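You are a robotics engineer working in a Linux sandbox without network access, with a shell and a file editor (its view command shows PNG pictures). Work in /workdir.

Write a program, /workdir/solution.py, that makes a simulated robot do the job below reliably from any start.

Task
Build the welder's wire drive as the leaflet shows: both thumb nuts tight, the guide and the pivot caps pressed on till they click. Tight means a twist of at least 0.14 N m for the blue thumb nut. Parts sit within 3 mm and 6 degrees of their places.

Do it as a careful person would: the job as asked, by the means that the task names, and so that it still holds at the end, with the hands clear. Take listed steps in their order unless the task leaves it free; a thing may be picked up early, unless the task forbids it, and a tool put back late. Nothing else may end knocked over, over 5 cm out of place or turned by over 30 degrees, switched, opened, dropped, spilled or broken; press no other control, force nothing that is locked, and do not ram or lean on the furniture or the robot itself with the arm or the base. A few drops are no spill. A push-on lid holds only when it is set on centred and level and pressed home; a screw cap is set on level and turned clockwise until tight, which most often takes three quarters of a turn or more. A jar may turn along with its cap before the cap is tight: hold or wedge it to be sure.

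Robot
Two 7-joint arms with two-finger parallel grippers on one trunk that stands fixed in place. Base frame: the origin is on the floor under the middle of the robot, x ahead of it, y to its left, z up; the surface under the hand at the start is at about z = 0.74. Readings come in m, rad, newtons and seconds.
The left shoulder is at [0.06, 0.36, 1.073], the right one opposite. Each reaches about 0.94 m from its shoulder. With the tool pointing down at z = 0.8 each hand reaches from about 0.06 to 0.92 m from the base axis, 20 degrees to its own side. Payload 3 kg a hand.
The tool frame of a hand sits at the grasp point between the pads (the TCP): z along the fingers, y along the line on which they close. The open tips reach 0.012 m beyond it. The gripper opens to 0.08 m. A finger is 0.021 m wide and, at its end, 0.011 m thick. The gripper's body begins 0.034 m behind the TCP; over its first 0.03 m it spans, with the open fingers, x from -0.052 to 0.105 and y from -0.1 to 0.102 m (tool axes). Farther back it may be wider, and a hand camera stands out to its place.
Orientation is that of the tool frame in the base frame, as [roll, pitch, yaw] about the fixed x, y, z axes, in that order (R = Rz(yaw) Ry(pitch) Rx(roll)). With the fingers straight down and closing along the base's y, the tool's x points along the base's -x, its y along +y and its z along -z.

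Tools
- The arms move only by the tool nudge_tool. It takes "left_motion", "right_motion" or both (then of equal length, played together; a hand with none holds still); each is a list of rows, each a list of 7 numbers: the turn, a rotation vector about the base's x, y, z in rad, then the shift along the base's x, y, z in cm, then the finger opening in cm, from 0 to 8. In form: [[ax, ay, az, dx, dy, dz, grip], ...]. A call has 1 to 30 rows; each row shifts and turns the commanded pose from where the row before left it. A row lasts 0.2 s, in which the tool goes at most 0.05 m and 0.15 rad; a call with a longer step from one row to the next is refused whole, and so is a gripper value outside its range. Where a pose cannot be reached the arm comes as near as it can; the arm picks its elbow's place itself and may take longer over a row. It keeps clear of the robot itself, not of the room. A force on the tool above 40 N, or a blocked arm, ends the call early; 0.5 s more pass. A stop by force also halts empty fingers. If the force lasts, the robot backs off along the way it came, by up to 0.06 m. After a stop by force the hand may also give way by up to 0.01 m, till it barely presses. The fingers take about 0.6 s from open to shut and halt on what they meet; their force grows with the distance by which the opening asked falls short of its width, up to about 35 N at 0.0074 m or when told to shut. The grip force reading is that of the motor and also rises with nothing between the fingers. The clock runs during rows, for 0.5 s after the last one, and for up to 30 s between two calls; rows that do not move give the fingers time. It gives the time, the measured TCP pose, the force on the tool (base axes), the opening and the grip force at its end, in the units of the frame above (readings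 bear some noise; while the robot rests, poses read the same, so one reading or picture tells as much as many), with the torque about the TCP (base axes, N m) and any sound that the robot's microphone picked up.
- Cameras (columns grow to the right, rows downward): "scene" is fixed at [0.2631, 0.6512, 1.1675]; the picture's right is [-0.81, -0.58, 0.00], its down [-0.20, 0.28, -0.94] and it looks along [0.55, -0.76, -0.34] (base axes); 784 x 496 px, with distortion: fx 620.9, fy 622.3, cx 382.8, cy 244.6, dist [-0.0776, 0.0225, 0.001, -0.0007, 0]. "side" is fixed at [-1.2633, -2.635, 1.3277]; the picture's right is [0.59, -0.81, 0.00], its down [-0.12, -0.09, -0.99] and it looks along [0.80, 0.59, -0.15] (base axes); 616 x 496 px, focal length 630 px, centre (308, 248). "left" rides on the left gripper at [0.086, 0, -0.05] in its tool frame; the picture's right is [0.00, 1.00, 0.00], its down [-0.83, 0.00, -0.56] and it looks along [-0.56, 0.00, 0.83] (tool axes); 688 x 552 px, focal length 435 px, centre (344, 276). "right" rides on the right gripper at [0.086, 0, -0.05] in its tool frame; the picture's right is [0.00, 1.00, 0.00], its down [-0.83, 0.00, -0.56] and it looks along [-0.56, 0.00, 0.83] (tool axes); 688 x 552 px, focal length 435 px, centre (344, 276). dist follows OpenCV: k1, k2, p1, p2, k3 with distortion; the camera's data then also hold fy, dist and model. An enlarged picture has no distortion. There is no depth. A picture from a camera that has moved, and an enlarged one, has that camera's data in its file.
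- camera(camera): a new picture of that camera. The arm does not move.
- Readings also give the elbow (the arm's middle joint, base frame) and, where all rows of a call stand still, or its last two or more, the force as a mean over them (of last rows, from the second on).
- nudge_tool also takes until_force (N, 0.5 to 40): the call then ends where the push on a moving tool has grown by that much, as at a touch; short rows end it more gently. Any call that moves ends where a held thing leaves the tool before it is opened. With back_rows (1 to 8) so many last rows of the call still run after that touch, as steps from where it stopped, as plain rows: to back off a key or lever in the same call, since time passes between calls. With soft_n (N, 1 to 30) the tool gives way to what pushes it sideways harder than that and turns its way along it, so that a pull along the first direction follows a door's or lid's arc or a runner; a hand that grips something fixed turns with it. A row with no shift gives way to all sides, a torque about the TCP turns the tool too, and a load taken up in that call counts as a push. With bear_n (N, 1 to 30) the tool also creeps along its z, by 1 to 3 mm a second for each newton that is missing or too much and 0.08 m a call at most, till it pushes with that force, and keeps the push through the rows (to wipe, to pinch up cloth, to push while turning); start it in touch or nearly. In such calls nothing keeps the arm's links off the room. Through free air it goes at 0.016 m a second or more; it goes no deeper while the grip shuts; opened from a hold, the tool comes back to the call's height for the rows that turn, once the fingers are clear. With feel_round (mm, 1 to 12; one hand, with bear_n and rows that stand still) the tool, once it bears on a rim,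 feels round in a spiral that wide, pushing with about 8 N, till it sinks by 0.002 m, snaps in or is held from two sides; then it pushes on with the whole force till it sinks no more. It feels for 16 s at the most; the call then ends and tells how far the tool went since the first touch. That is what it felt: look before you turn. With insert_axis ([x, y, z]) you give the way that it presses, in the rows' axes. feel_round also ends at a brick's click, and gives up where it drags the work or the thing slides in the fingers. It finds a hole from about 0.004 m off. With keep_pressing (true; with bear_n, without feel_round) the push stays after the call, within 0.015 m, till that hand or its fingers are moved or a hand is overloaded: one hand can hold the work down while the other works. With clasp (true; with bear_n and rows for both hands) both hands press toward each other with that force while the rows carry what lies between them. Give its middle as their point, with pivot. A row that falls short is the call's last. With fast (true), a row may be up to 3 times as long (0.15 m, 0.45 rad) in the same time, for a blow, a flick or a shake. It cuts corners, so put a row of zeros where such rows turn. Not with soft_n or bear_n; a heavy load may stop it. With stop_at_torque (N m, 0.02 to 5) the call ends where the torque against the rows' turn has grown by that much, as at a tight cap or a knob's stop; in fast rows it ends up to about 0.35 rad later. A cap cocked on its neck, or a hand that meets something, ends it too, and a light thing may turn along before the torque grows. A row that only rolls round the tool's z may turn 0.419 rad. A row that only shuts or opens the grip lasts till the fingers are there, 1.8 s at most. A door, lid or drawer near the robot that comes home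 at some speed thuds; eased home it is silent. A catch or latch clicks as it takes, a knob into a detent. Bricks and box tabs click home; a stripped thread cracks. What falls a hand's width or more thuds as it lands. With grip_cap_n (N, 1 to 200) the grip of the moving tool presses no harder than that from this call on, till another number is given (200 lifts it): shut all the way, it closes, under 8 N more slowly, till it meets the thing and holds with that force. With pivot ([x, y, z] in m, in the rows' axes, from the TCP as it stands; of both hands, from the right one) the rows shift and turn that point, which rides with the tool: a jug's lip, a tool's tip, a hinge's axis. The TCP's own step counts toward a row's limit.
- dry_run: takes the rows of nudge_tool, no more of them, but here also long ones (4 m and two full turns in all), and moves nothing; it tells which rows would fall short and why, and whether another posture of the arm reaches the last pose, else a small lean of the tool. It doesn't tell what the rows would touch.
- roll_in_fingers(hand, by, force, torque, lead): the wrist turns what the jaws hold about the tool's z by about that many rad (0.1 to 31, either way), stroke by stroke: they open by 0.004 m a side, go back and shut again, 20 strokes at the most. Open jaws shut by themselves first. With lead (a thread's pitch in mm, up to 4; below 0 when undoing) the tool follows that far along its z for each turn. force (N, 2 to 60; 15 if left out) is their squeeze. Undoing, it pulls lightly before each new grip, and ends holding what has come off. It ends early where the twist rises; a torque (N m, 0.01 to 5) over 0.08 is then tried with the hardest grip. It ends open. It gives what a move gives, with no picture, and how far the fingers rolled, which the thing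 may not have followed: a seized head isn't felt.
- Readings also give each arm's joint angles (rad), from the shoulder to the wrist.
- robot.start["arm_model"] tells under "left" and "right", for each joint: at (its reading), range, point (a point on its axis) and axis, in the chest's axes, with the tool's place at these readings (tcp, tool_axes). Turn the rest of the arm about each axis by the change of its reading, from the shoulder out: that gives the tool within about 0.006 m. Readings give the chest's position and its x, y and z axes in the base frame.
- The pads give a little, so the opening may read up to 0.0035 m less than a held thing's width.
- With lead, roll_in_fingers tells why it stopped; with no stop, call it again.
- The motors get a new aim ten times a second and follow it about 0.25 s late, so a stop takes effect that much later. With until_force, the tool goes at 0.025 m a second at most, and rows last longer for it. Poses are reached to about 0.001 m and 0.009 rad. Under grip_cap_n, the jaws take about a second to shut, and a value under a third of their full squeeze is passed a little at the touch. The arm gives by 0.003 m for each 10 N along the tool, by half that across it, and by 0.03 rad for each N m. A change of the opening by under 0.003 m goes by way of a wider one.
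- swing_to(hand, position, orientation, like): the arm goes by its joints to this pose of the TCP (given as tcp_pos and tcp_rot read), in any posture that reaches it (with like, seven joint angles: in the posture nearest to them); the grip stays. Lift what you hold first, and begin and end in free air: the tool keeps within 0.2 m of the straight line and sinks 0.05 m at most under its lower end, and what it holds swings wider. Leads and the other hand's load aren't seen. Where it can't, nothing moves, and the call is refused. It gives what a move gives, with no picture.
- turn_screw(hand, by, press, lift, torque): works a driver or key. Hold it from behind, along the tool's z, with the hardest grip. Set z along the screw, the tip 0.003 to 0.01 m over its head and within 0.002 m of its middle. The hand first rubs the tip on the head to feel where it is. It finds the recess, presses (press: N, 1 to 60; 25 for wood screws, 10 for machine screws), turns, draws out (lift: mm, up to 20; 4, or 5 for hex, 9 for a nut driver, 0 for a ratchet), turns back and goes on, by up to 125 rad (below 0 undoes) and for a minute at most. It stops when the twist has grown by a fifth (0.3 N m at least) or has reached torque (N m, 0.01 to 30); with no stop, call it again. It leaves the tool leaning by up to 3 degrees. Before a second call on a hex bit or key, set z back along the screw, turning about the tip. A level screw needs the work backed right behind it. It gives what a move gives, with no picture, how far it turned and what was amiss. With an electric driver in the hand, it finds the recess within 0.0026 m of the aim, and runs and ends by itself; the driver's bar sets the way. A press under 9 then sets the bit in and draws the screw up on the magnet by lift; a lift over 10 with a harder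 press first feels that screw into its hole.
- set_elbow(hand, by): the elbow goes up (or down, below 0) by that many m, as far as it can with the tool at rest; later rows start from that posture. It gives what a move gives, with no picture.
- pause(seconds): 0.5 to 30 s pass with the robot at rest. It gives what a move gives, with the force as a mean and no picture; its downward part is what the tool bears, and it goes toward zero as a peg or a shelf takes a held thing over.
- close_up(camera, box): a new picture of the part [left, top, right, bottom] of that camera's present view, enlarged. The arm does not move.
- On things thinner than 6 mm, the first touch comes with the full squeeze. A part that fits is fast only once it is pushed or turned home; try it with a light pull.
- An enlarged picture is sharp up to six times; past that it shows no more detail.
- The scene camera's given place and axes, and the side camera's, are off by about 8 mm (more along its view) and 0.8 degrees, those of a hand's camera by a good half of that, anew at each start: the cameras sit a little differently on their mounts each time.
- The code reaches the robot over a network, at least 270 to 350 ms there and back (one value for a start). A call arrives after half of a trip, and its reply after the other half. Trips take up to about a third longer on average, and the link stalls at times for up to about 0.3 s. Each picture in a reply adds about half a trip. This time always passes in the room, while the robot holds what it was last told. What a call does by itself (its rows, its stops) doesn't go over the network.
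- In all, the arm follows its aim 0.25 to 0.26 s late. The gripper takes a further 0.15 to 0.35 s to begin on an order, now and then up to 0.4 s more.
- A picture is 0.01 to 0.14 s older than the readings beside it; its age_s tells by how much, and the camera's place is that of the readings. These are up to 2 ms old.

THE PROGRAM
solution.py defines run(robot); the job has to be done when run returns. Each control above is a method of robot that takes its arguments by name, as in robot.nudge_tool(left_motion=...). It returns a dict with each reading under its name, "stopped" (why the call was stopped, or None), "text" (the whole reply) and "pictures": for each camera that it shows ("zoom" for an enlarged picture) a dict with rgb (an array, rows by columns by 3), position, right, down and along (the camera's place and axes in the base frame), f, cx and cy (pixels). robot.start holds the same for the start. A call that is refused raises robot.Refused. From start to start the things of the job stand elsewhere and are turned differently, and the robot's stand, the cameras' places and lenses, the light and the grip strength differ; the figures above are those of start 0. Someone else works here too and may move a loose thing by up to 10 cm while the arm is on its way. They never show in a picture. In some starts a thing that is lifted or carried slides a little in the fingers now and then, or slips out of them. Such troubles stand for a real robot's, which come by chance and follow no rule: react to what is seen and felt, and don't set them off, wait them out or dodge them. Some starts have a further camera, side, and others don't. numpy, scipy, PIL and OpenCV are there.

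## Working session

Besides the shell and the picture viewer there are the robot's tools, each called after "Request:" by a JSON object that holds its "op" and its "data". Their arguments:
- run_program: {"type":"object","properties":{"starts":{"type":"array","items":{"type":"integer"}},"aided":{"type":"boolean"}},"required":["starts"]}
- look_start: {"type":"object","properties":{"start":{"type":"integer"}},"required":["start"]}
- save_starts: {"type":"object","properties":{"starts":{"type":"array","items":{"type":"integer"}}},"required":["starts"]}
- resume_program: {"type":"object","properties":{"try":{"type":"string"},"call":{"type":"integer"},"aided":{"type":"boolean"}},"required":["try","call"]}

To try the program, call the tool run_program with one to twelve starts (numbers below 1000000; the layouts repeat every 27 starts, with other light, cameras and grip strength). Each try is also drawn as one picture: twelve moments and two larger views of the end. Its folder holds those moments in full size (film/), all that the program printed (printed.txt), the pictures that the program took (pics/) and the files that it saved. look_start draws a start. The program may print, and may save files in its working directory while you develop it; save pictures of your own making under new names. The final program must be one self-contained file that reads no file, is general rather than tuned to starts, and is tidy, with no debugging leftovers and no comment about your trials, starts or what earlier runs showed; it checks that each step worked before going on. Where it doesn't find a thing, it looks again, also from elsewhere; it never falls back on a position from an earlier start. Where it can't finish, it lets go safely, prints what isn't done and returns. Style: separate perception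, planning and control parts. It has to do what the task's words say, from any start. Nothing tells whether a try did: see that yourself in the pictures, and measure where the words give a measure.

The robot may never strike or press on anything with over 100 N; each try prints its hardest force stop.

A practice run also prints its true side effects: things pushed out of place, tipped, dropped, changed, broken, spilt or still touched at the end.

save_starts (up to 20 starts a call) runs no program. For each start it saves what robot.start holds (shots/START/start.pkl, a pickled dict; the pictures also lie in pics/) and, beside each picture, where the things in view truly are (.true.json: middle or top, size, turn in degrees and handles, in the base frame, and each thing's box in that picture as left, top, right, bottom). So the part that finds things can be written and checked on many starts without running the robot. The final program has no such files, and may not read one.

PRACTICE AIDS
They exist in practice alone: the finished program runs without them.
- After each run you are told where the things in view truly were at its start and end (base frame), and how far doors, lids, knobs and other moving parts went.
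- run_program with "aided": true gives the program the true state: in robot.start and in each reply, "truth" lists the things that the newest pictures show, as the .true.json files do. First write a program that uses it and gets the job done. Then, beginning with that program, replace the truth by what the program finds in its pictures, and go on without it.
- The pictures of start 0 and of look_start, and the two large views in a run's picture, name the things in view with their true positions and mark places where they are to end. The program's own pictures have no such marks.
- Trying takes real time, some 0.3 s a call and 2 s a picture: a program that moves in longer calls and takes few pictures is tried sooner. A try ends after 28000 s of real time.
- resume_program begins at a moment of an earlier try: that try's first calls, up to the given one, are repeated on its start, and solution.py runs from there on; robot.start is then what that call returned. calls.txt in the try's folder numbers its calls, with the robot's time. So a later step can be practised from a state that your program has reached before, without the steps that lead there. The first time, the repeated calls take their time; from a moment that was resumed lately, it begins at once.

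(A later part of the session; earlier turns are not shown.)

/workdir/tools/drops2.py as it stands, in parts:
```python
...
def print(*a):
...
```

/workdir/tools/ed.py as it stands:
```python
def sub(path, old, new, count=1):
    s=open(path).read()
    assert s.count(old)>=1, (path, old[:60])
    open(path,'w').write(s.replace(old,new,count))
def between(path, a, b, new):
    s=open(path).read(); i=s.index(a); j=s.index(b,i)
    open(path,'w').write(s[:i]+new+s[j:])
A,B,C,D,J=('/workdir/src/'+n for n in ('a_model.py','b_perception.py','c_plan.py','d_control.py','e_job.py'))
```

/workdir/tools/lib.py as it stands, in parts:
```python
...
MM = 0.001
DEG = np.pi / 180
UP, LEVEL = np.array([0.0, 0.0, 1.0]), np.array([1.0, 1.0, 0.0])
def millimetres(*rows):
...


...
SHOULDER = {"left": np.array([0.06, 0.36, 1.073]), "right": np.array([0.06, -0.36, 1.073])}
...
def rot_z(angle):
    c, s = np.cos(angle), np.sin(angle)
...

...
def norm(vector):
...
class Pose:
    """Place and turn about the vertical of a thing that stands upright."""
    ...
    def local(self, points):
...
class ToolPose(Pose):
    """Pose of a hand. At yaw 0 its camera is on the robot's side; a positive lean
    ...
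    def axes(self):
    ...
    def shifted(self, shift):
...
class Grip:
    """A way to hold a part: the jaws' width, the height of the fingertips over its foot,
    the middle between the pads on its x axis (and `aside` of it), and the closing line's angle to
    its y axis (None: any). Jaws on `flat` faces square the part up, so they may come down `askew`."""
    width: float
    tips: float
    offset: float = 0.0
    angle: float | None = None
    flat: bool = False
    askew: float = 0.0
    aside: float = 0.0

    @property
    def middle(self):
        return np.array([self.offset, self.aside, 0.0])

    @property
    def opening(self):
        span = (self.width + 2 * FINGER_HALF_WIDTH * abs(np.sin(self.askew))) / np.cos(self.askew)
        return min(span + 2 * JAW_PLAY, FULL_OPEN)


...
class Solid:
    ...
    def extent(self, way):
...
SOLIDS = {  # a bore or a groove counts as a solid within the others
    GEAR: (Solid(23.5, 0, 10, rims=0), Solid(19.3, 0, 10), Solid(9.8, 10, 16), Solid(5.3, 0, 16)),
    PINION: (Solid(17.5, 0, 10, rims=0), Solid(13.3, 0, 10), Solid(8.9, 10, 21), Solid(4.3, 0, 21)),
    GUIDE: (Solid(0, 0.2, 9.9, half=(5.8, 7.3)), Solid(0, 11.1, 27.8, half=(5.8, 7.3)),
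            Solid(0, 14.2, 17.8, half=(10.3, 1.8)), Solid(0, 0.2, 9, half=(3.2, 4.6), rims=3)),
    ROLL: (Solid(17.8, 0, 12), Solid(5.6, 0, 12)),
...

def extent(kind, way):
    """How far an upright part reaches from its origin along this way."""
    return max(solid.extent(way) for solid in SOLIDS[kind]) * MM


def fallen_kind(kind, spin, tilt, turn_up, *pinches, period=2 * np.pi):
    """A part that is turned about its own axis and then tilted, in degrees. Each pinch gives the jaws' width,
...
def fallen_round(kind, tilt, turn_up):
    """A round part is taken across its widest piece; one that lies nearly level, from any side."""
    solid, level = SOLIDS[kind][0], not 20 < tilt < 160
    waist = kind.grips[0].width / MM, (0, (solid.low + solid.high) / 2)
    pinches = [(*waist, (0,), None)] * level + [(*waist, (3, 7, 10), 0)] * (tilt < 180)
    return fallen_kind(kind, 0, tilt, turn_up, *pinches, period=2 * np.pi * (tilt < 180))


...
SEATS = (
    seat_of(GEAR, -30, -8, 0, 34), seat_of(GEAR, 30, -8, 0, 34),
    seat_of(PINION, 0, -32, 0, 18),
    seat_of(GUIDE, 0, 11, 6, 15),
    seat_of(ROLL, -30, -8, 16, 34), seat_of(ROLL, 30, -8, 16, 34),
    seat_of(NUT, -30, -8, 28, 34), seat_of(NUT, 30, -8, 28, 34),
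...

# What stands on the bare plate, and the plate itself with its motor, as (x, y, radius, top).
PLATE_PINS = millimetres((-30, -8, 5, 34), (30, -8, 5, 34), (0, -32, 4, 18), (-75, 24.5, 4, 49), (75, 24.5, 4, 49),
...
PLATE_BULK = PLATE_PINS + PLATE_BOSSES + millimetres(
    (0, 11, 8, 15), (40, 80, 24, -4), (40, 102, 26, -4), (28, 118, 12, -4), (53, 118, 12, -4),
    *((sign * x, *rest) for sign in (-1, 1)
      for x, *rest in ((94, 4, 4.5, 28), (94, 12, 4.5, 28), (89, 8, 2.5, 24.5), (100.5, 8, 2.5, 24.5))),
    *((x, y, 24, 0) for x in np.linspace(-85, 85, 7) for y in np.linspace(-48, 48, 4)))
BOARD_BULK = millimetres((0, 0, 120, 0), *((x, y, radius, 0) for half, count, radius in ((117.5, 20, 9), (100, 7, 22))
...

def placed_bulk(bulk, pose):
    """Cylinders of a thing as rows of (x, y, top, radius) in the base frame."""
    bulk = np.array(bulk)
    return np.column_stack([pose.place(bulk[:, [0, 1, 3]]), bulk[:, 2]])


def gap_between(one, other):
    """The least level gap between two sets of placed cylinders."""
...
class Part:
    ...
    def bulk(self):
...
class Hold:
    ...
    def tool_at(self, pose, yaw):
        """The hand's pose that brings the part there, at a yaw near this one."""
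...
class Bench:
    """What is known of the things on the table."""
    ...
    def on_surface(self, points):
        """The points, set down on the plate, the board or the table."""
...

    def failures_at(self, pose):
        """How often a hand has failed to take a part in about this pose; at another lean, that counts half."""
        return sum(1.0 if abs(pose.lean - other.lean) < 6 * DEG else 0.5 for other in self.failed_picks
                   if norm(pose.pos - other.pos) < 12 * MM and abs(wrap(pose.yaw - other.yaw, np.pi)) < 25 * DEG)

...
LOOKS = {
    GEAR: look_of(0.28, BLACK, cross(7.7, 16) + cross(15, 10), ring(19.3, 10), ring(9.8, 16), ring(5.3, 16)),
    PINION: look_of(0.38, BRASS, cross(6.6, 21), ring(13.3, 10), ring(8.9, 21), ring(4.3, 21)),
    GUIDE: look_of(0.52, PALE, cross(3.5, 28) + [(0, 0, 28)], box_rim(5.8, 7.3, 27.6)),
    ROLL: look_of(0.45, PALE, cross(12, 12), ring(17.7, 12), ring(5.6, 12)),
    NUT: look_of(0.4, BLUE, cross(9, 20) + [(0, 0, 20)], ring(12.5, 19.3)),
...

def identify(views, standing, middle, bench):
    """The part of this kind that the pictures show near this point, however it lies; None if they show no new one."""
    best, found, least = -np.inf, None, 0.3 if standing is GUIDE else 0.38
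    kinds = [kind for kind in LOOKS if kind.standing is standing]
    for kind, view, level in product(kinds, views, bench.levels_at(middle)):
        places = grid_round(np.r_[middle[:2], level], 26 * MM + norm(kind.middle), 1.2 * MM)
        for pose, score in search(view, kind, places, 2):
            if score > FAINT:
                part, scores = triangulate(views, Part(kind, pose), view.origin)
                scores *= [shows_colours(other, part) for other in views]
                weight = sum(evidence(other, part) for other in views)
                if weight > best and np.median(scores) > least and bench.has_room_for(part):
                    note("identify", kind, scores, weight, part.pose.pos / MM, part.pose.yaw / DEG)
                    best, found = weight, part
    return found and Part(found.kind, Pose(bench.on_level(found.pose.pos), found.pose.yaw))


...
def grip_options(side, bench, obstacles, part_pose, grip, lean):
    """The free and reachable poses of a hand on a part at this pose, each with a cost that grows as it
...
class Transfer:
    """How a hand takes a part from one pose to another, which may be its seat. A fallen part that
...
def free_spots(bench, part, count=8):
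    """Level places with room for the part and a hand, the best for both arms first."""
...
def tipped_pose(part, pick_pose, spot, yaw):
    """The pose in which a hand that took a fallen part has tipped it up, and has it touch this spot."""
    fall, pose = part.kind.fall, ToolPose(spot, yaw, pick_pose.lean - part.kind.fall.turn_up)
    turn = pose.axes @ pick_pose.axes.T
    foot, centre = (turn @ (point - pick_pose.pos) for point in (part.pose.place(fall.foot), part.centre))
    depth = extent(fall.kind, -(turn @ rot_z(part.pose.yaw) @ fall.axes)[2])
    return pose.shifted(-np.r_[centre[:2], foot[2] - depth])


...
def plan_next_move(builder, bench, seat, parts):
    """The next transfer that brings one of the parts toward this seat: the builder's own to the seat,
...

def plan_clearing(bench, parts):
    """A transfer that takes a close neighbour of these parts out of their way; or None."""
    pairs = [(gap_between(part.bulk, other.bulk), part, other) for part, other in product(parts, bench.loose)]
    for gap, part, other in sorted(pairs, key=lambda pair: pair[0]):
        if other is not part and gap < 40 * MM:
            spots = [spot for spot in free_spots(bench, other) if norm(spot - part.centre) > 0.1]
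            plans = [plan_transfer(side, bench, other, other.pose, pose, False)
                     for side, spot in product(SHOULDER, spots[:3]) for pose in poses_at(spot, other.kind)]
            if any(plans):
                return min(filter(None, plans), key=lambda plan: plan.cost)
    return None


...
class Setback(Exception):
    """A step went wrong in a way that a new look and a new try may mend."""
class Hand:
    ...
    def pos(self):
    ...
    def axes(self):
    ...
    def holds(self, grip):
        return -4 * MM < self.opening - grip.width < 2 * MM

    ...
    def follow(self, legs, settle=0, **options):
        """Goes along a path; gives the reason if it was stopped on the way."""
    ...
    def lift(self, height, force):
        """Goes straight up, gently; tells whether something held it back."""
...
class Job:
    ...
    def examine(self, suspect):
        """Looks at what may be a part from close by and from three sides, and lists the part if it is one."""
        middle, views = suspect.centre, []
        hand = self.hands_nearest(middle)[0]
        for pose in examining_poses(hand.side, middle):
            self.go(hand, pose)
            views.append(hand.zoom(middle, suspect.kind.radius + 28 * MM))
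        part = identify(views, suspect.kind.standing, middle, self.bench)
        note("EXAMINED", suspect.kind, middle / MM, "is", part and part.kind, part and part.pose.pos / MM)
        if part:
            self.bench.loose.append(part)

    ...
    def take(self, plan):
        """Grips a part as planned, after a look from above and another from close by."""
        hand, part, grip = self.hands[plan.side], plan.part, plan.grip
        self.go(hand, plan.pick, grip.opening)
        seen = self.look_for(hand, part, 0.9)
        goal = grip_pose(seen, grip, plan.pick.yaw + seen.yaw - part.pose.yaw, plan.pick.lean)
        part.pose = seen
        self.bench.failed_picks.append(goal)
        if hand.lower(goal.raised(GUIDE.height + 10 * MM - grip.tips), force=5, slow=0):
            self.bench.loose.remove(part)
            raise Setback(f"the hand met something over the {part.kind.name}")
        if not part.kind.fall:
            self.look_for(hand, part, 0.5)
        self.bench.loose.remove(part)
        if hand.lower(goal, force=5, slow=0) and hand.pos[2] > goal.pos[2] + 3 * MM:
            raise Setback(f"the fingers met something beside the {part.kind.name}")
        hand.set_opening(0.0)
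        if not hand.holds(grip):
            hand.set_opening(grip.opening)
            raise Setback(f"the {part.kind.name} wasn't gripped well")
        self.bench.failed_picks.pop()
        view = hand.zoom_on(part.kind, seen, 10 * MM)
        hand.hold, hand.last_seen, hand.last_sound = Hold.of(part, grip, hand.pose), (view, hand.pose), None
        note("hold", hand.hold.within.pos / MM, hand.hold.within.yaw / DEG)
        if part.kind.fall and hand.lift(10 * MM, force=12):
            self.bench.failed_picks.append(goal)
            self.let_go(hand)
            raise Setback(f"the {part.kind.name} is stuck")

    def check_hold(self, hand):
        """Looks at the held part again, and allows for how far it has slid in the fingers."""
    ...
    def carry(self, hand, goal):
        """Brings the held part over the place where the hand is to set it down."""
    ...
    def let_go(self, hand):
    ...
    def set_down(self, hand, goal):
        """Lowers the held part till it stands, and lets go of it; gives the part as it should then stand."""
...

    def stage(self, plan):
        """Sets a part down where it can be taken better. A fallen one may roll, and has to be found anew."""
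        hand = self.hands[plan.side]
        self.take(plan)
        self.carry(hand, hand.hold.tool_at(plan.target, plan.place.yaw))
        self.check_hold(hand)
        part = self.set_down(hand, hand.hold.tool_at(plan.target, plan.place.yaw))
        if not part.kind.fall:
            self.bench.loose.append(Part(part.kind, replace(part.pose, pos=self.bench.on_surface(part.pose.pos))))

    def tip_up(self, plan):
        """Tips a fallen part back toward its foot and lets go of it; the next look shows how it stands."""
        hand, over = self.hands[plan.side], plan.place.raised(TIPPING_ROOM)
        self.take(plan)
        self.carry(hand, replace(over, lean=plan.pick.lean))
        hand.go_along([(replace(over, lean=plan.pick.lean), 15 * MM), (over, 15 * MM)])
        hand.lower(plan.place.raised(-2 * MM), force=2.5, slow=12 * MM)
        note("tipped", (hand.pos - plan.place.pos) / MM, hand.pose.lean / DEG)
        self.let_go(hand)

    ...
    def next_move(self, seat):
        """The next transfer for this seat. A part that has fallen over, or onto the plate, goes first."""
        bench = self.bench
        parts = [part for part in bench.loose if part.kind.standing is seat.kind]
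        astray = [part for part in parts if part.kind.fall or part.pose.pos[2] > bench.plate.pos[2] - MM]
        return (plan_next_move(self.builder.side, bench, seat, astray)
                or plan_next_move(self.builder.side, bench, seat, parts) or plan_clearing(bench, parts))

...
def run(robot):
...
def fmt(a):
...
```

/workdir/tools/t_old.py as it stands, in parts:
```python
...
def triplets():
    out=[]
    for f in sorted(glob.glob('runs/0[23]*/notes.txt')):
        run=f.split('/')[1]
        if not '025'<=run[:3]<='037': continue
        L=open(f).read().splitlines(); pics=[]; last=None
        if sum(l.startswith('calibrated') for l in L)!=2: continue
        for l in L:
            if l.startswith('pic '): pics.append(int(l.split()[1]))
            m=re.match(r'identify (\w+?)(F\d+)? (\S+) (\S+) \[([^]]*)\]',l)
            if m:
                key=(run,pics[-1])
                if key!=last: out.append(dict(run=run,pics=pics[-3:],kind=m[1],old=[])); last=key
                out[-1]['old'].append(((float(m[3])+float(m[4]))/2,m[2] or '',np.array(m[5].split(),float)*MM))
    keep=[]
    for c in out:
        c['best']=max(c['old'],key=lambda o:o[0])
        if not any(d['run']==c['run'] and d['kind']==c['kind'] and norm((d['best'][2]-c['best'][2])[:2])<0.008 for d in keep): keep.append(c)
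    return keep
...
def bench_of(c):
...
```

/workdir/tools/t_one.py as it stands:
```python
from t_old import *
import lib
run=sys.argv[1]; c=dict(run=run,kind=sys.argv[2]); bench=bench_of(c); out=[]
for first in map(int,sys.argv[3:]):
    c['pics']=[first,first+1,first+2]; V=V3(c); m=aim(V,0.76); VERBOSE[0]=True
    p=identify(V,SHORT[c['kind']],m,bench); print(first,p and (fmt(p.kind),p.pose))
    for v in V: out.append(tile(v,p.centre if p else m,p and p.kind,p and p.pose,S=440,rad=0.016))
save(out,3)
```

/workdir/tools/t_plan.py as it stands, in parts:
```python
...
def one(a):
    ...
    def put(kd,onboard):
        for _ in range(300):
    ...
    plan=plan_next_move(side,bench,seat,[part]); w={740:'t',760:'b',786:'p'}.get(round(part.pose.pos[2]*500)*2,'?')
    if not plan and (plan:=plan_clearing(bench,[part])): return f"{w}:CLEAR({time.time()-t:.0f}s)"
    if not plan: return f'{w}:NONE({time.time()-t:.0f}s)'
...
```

View /workdir/v/a.png

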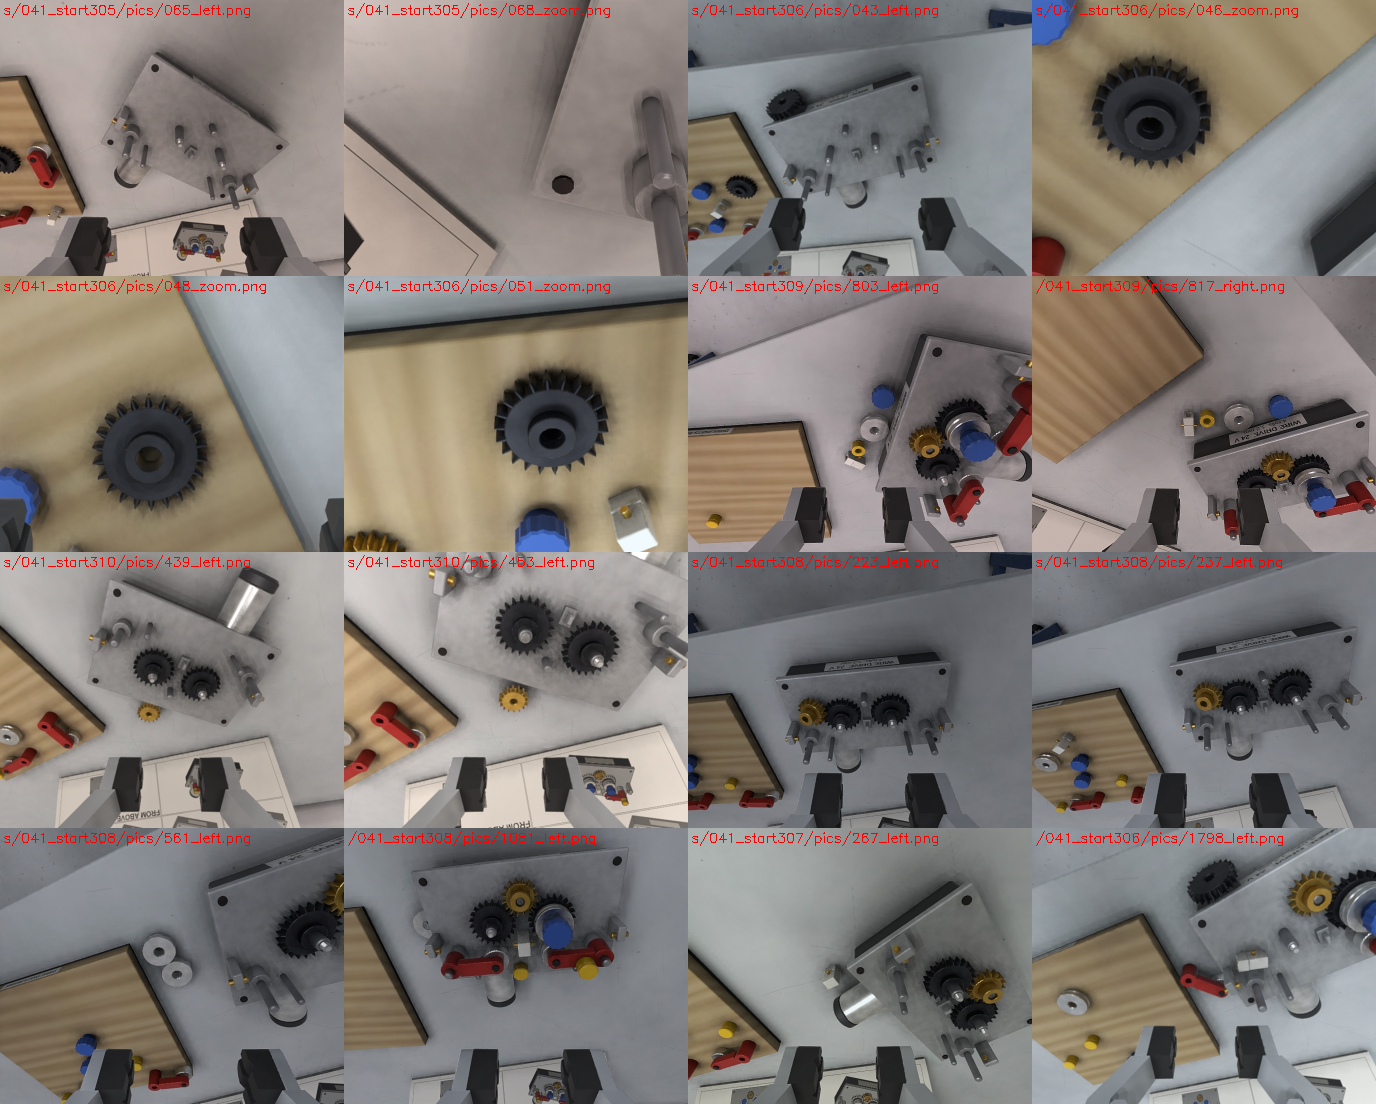

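```bash
cd /workdir && python3 - <<'EOF'
import sys; sys.path.insert(0,'tools')
from ed import *
sub(A,'waist = kind.grips[0].width / MM, (0,','waist = 2 * kind.bulk[0][2] / MM, (0,')
sub(A,'''its y axis (None: any). Jaws on `flat` faces square the part up, so they may come down `askew`."""''','''its y axis (None: any). Jaws on `flat` faces square the part up, so they may come down `askew`.
    In a `rough` grip the part may turn any way as the jaws close."""''')
sub(A,'''    aside: float = 0.0

''','''    aside: float = 0.0
    rough: bool = False

''')
sub(A,'''def extent(kind, way):
    """How far an upright part reaches from its origin along this way."""
    return max(solid.extent(way) for solid in SOLIDS[kind]) * MM
''','''def extent(kind, way):
    """How far a part reaches from its origin along this way."""
    if kind.fall:
        return kind.fall.foot @ way + extent(kind.standing, way @ kind.fall.axes)
    return max(solid.extent(way) for solid in SOLIDS[kind]) * MM
''')
sub(A,'''# What stands on the bare plate''','''
def frame_bulk(half_x, half_y, radius, step):
    """Cylinders along the sides of a rectangle, in mm."""
    xs, ys = (np.linspace(-half, half, int(2 * half / step) + 2) for half in (half_x, half_y))
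    return [(x, y, radius, 0) for x, y in product(xs, ys) if abs(x) == half_x or abs(y) == half_y]


# What stands on the bare plate''')
between(A,'    *((x, y, 24, 0) for x in np.linspace(-85','def placed_bulk(','''    *((x, y, 24, 0) for x in np.linspace(-78, 78, 7) for y in np.linspace(-42, 42, 4)), *frame_bulk(97, 61, 6, 7))
BOARD_BULK = millimetres((0, 0, 120, 0), *frame_bulk(117.5, 117.5, 9, 13), *frame_bulk(100, 100, 22, 34))


''')
sub(A,'''    def failures_at(''','''    def way_out(self, part):
        """The shift that takes a part on the table out from under the plate's rim, if it reaches there."""
        plate = placed_bulk(PLATE_BULK, self.plate)
        away = min((part.centre - plate[:, :3]) * LEVEL, key=norm)
        lack = (2 * MM - gap_between(part.bulk, plate)) * (part.centre[2] < self.plate.pos[2] - 10 * MM)
        return max(lack, 0.0) * away / max(norm(away), MM)

    def failures_at(''')
sub(C,'''    fall, pose = part.kind.fall, ToolPose(spot, yaw, pick_pose.lean - part.kind.fall.turn_up)
    turn = pose.axes @ pick_pose.axes.T
    foot, centre = (turn @ (point - pick_pose.pos) for point in (part.pose.place(fall.foot), part.centre))
    depth = extent(fall.kind, -(turn @ rot_z(part.pose.yaw) @ fall.axes)[2])
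    return pose.shifted(-np.r_[centre[:2], foot[2] - depth])
''','''    pose = ToolPose(spot, yaw, pick_pose.lean - part.kind.fall.turn_up)
    turn = pose.axes @ pick_pose.axes.T
    origin, centre = (turn @ (point - pick_pose.pos) for point in (part.pose.pos, part.centre))
    return pose.shifted(-np.r_[centre[:2], origin[2] - extent(part.kind, -turn[2] @ rot_z(part.pose.yaw))])
''')
sub(C,'def plan_clearing(','''def rough_grips(kind):
    """Grips across the whole of a part from every side, at its middle or off it, low or high; each with a cost."""
    low = max(2.5 * MM, kind.height / 2 - 8 * MM)
    for angle, off, tips in product(np.arange(0, 180, 15) * DEG, (0, -6 * MM, 6 * MM), (low, low + 5 * MM)):
        along, across, _ = rot_z(angle).T
        left, right = extent(kind, across), extent(kind, -across)
        x, y, _ = (kind.middle @ along + off) * along + (left - right) / 2 * across
        cost = (left + right) / (20 * MM) + (abs(off) + tips - low) / (4 * MM)
        yield Grip(left + right, tips, x, angle, aside=y, rough=True), cost


def plan_rescue(bench, parts):
    """A transfer that gets one of these parts out of a tight place with any grip at all; or None."""
    for part in parts:
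        obstacles, leans = bench.obstacles(but=part), np.arange(-40, 31, 10) * DEG
        picks = [(base + cost + abs(lean) / (30 * DEG), side, grip, pose)
                 for side, (grip, base), lean in product(SHOULDER, rough_grips(part.kind), leans)
                 for pose, cost in grip_options(side, bench, obstacles, part.pose, grip, lean)]
        picks.sort(key=lambda way: way[0])
        for (cost, side, grip, pick_pose), spot in product(picks, free_spots(bench, part)):
            if places := grip_options(side, bench, obstacles, Pose(spot), Grip(grip.width, grip.tips), pick_pose.lean):
                place, _ = min(places, key=lambda option: option[1] + 0.1 * abs(option[0].yaw - pick_pose.yaw))
                yaw = part.pose.yaw + place.yaw - pick_pose.yaw
                return Transfer(cost, part, side, grip, pick_pose, place, Pose(spot - rot_z(yaw) @ grip.middle, yaw), False)
    return None


def plan_clearing(''')
sub(D,'''        return -4 * MM < self.opening - grip.width < 2 * MM''','''        return (7 * MM if grip.rough else grip.width - 4 * MM) < self.opening < grip.width + 2 * MM''')
sub(J,'''        if part.kind.fall and hand.lift(10 * MM, force=12):
            self.bench.failed_picks.append(goal)
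            self.let_go(hand)
            raise Setback(f"the {part.kind.name} is stuck")
''','''        if (shift := self.bench.way_out(part)).any():
            hand.follow([(hand.pose.shifted(shift + MM * UP), 3 * MM)], until_force=10)
        if (part.kind.fall or grip.rough or shift.any()) and hand.lift(30 * MM, force=12):
            self.bench.failed_picks.append(goal)
            self.let_go(hand)
            raise Setback(f"the {part.kind.name} is stuck")
''')
between(J,'    def stage(','    def tip_up(','''    def stage(self, plan):
        """Sets a part down where it can be taken better. One that may not stand upright has to be found anew."""
        hand, upright = self.hands[plan.side], not (plan.part.kind.fall or plan.grip.rough)
        self.take(plan)
        self.carry(hand, hand.hold.tool_at(plan.target, plan.place.yaw))
        if upright:
            self.check_hold(hand)
        part = self.set_down(hand, hand.hold.tool_at(plan.target, plan.place.yaw))
        if upright:
            self.bench.loose.append(Part(part.kind, replace(part.pose, pos=self.bench.on_surface(part.pose.pos))))

''')
sub(J,'''        return (plan_next_move(self.builder.side, bench, seat, astray)
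                or plan_next_move(self.builder.side, bench, seat, parts) or plan_clearing(bench, parts))''','''        for group in (astray, parts):
            plan = plan_next_move(self.builder.side, bench, seat, group)
            if plan := plan or plan_rescue(bench, group) or plan_clearing(bench, group):
                return plan
        return None''')
EOF
cat src/*.py tools/dev.py > tools/lib.py; cat > tools/t_fail.py <<'EOF'
from t_old import *
K={fmt(k):k for k in LOOKS}
for f in sorted(glob.glob(f'runs/{sys.argv[1]}_*/notes.txt')):
    L=open(f).read().splitlines(); run=f.split('/')[1]; b0=bench_of(dict(run=run)); fitted=[]
    for i,l in enumerate(L):
        if l.startswith('PLAN') and l.split()[2]=='None':
            kind=l.split()[1]; ex=[j for j in range(i) if L[j].startswith('EXAMINED') and ' is '+kind in L[j]]
            if not ex: continue
            j=ex[-1]; k=K[L[j].split(' is ')[1].split()[0]]; pos=np.array(re.findall(r'\[([^]]*)\]',L[j])[-1].split(),float)*MM
            if not L[j-1].startswith('identify'): continue
            part=Part(k,Pose(pos,float(L[j-1].split()[-1])*DEG))
            n=sum(x.startswith('SEEN') and 'None' not in x for x in L[:i])
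            seat=[s for s in SEATS if s.kind is k.standing][0]
            bench=Bench(b0.plate,b0.board,[part],[s for s in SEATS[:SEATS.index(seat)]])
            t=time.time(); p=plan_next_move('left',bench,seat,[part]); r=plan_rescue(bench,[part])
            print(run[-3:],fmt(k),np.round(bench.plate.local(part.centre)/MM),'out',np.round(bench.way_out(part)/MM),'| next',p and fmt(p)[:52],'| rescue',r and fmt(r)[:58],f'{time.time()-t:.0f}s',flush=True)
EOF
cd tools; OMP_NUM_THREADS=1 python3 t_fail.py 041; OMP_NUM_THREADS=1 python3 t_one.py 041_start306 gear $(awk '/^pic/{p=$2} /^EXAMINED gear.*\[ ?5[5-8][0-9]\.[0-9]* +(19|20|21)/{print p-2}' ../runs/041_start306/notes.txt | head -2) | grep -v ^identify
```

```text
305 gear [221. 111. -18.] out [-0. -0. -0.] | next left cost 0.1 w48 askew 0 seat True lean 0 yaw 30->3 | rescue left cost 2.4 w47 askew 0 seat False lean 0 yaw -180->-180 0s
305 armF180s90 [ 76. 101. -33.] out [-5. -0. -0.] | next None | rescue None 14s
305 armF180s90 [ 76. 101. -33.] out [-5. -0. -0.] | next None | rescue None 14s
306 gear [132.  -3. -38.] out [-0. -0. -0.] | next left cost 1.1 w48 askew 0 seat True lean -8 yaw -80- | rescue left cost 2.7 w47 askew 0 seat False lean -10 yaw -75->-70 1s
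306 guideF74 [67.  6. 10.] out [-0.  0.  0.] | next None | rescue None 3s
306 arm [133.  29. -34.] out [ 0. -0. -0.] | next None | rescue left cost 3.4 w54 askew 0 seat False lean -20 yaw -90->-90 13s
307 guide [ 86.  99. -32.] out [-0.  0. -0.] | next None | rescue left cost 3.7 w18 askew 0 seat False lean -30 yaw -132->-1 2s
307 roll [101. 115. -40.] out [-0. -0. -0.] | next left cost 0.1 w36 askew 0 seat True lean 0 yaw 50->3 | rescue left cost 1.8 w36 askew 0 seat False lean 0 yaw -120->-120 1s
307 arm [153. 165. -34.] out [-0. -0. -0.] | next left cost 0.6 w20 askew 0 seat True lean 0 yaw 48->2 | rescue left cost 1.3 w25 askew 0 seat False lean 0 yaw -132->-130 1s
308 rollF17 [116.   3. -35.] out [-2. -6. -0.] | next None | rescue left cost 5.0 w37 askew 0 seat False lean -20 yaw -101->-1 281s
308 capF90 [-54.  47.   9.] out [0. 0. 0.] | next None | rescue left cost 3.5 w22 askew 0 seat False lean -10 yaw 4->0 at  17s
309 guideF90s90 [ 85. -94. -39.] out [-0. -0. -0.] | next None | rescue left cost 1.0 w21 askew 0 seat False lean 0 yaw 54->50 at  6s
309 roll [ 26. -80. -40.] out [-4. -6. -0.] | next left cost 4.0 w36 askew 0 seat False lean 0 yaw -120 | rescue left cost 3.6 w36 askew 0 seat False lean 10 yaw 60->60 at 2s
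310 guideF90s90 [ -42. -151.  -39.] out [ 0. -0. -0.] | next None | rescue left cost 6.7 w30 askew 0 seat False lean -20 yaw -206->-2 4s
310 nutF65 [-125.  -94.  -32.] out [ 0. -0. -0.] | next None | rescue left cost 1.4 w27 askew 0 seat False lean 0 yaw -92->-90 a 8s
310 arm [-183.  -29.  -34.] out [-0. -0. -0.] | next left cost 0.7 w20 askew 0 seat True lean 0 yaw 56->- | rescue left cost 1.3 w25 askew 0 seat False lean 0 yaw -124->-120 1s
46 None
78 None
```

```bash
cd /workdir; ls; wc -l src/*.py; md5sum solution.py final/solution.py old/final_036.py; cat tools/final.py; cat tools/mk.sh
```

```text
final
old
pics
runs
shots
solution.py
src
start0
tools
v
   505 src/a_model.py
   581 src/b_perception.py
   360 src/c_plan.py
   185 src/d_control.py
   572 src/e_job.py
  2203 total
95221947ded6dd9fe2658c2cba0cb5ed  solution.py
396fe96c91473a694789ab81c9a9265e  final/solution.py
396fe96c91473a694789ab81c9a9265e  old/final_036.py
"""src without the note lines -> final/solution.py, with a check for unused names."""
import ast, glob, os, re, collections
text = ''.join(open(f).read() for f in sorted(glob.glob('src/*.py')))
text = ''.join(l for l in text.splitlines(True) if not re.match(r'\s*note\(', l))
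assert 'note(' not in text
os.makedirs('final', exist_ok=True); open('final/solution.py', 'w').write(text)
tree = ast.parse(text)
loads = collections.Counter()
for n in ast.walk(tree):
    if isinstance(n, ast.Name) and isinstance(n.ctx, ast.Load): loads[n.id] += 1
    if isinstance(n, ast.Attribute) and isinstance(n.ctx, ast.Load): loads[n.attr] += 1
defs = set()
for n in ast.walk(tree):
    if isinstance(n, (ast.FunctionDef, ast.ClassDef)): defs.add(n.name)
    if isinstance(n, ast.Name) and isinstance(n.ctx, ast.Store): defs.add(n.id)
    if isinstance(n, ast.Attribute) and isinstance(n.ctx, ast.Store): defs.add(n.attr)
    if isinstance(n, (ast.Import, ast.ImportFrom)): defs |= {a.asname or a.name for a in n.names}
print('unused anywhere:', sorted(d for d in defs if not loads[d] and not d.startswith('_')))
for f in ast.walk(tree):
    if isinstance(f, ast.FunctionDef):
        st = {n.id for n in ast.walk(f) if isinstance(n, ast.Name) and isinstance(n.ctx, ast.Store)} | {a.arg for a in f.args.args}
        ld = {n.id for n in ast.walk(f) if isinstance(n, ast.Name) and isinstance(n.ctx, ast.Load)}
        if st - ld - {'_', 'self'}: print('unused in', f.name, st - ld - {'_', 'self'})
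L = text.splitlines()
print(len(L), 'lines; over 120 columns:', [i + 1 for i, l in enumerate(L) if len(l) > 120])
cd /workdir; cat src/*.py tools/dev.py > tools/lib.py; cp tools/lib.py solution.py
```

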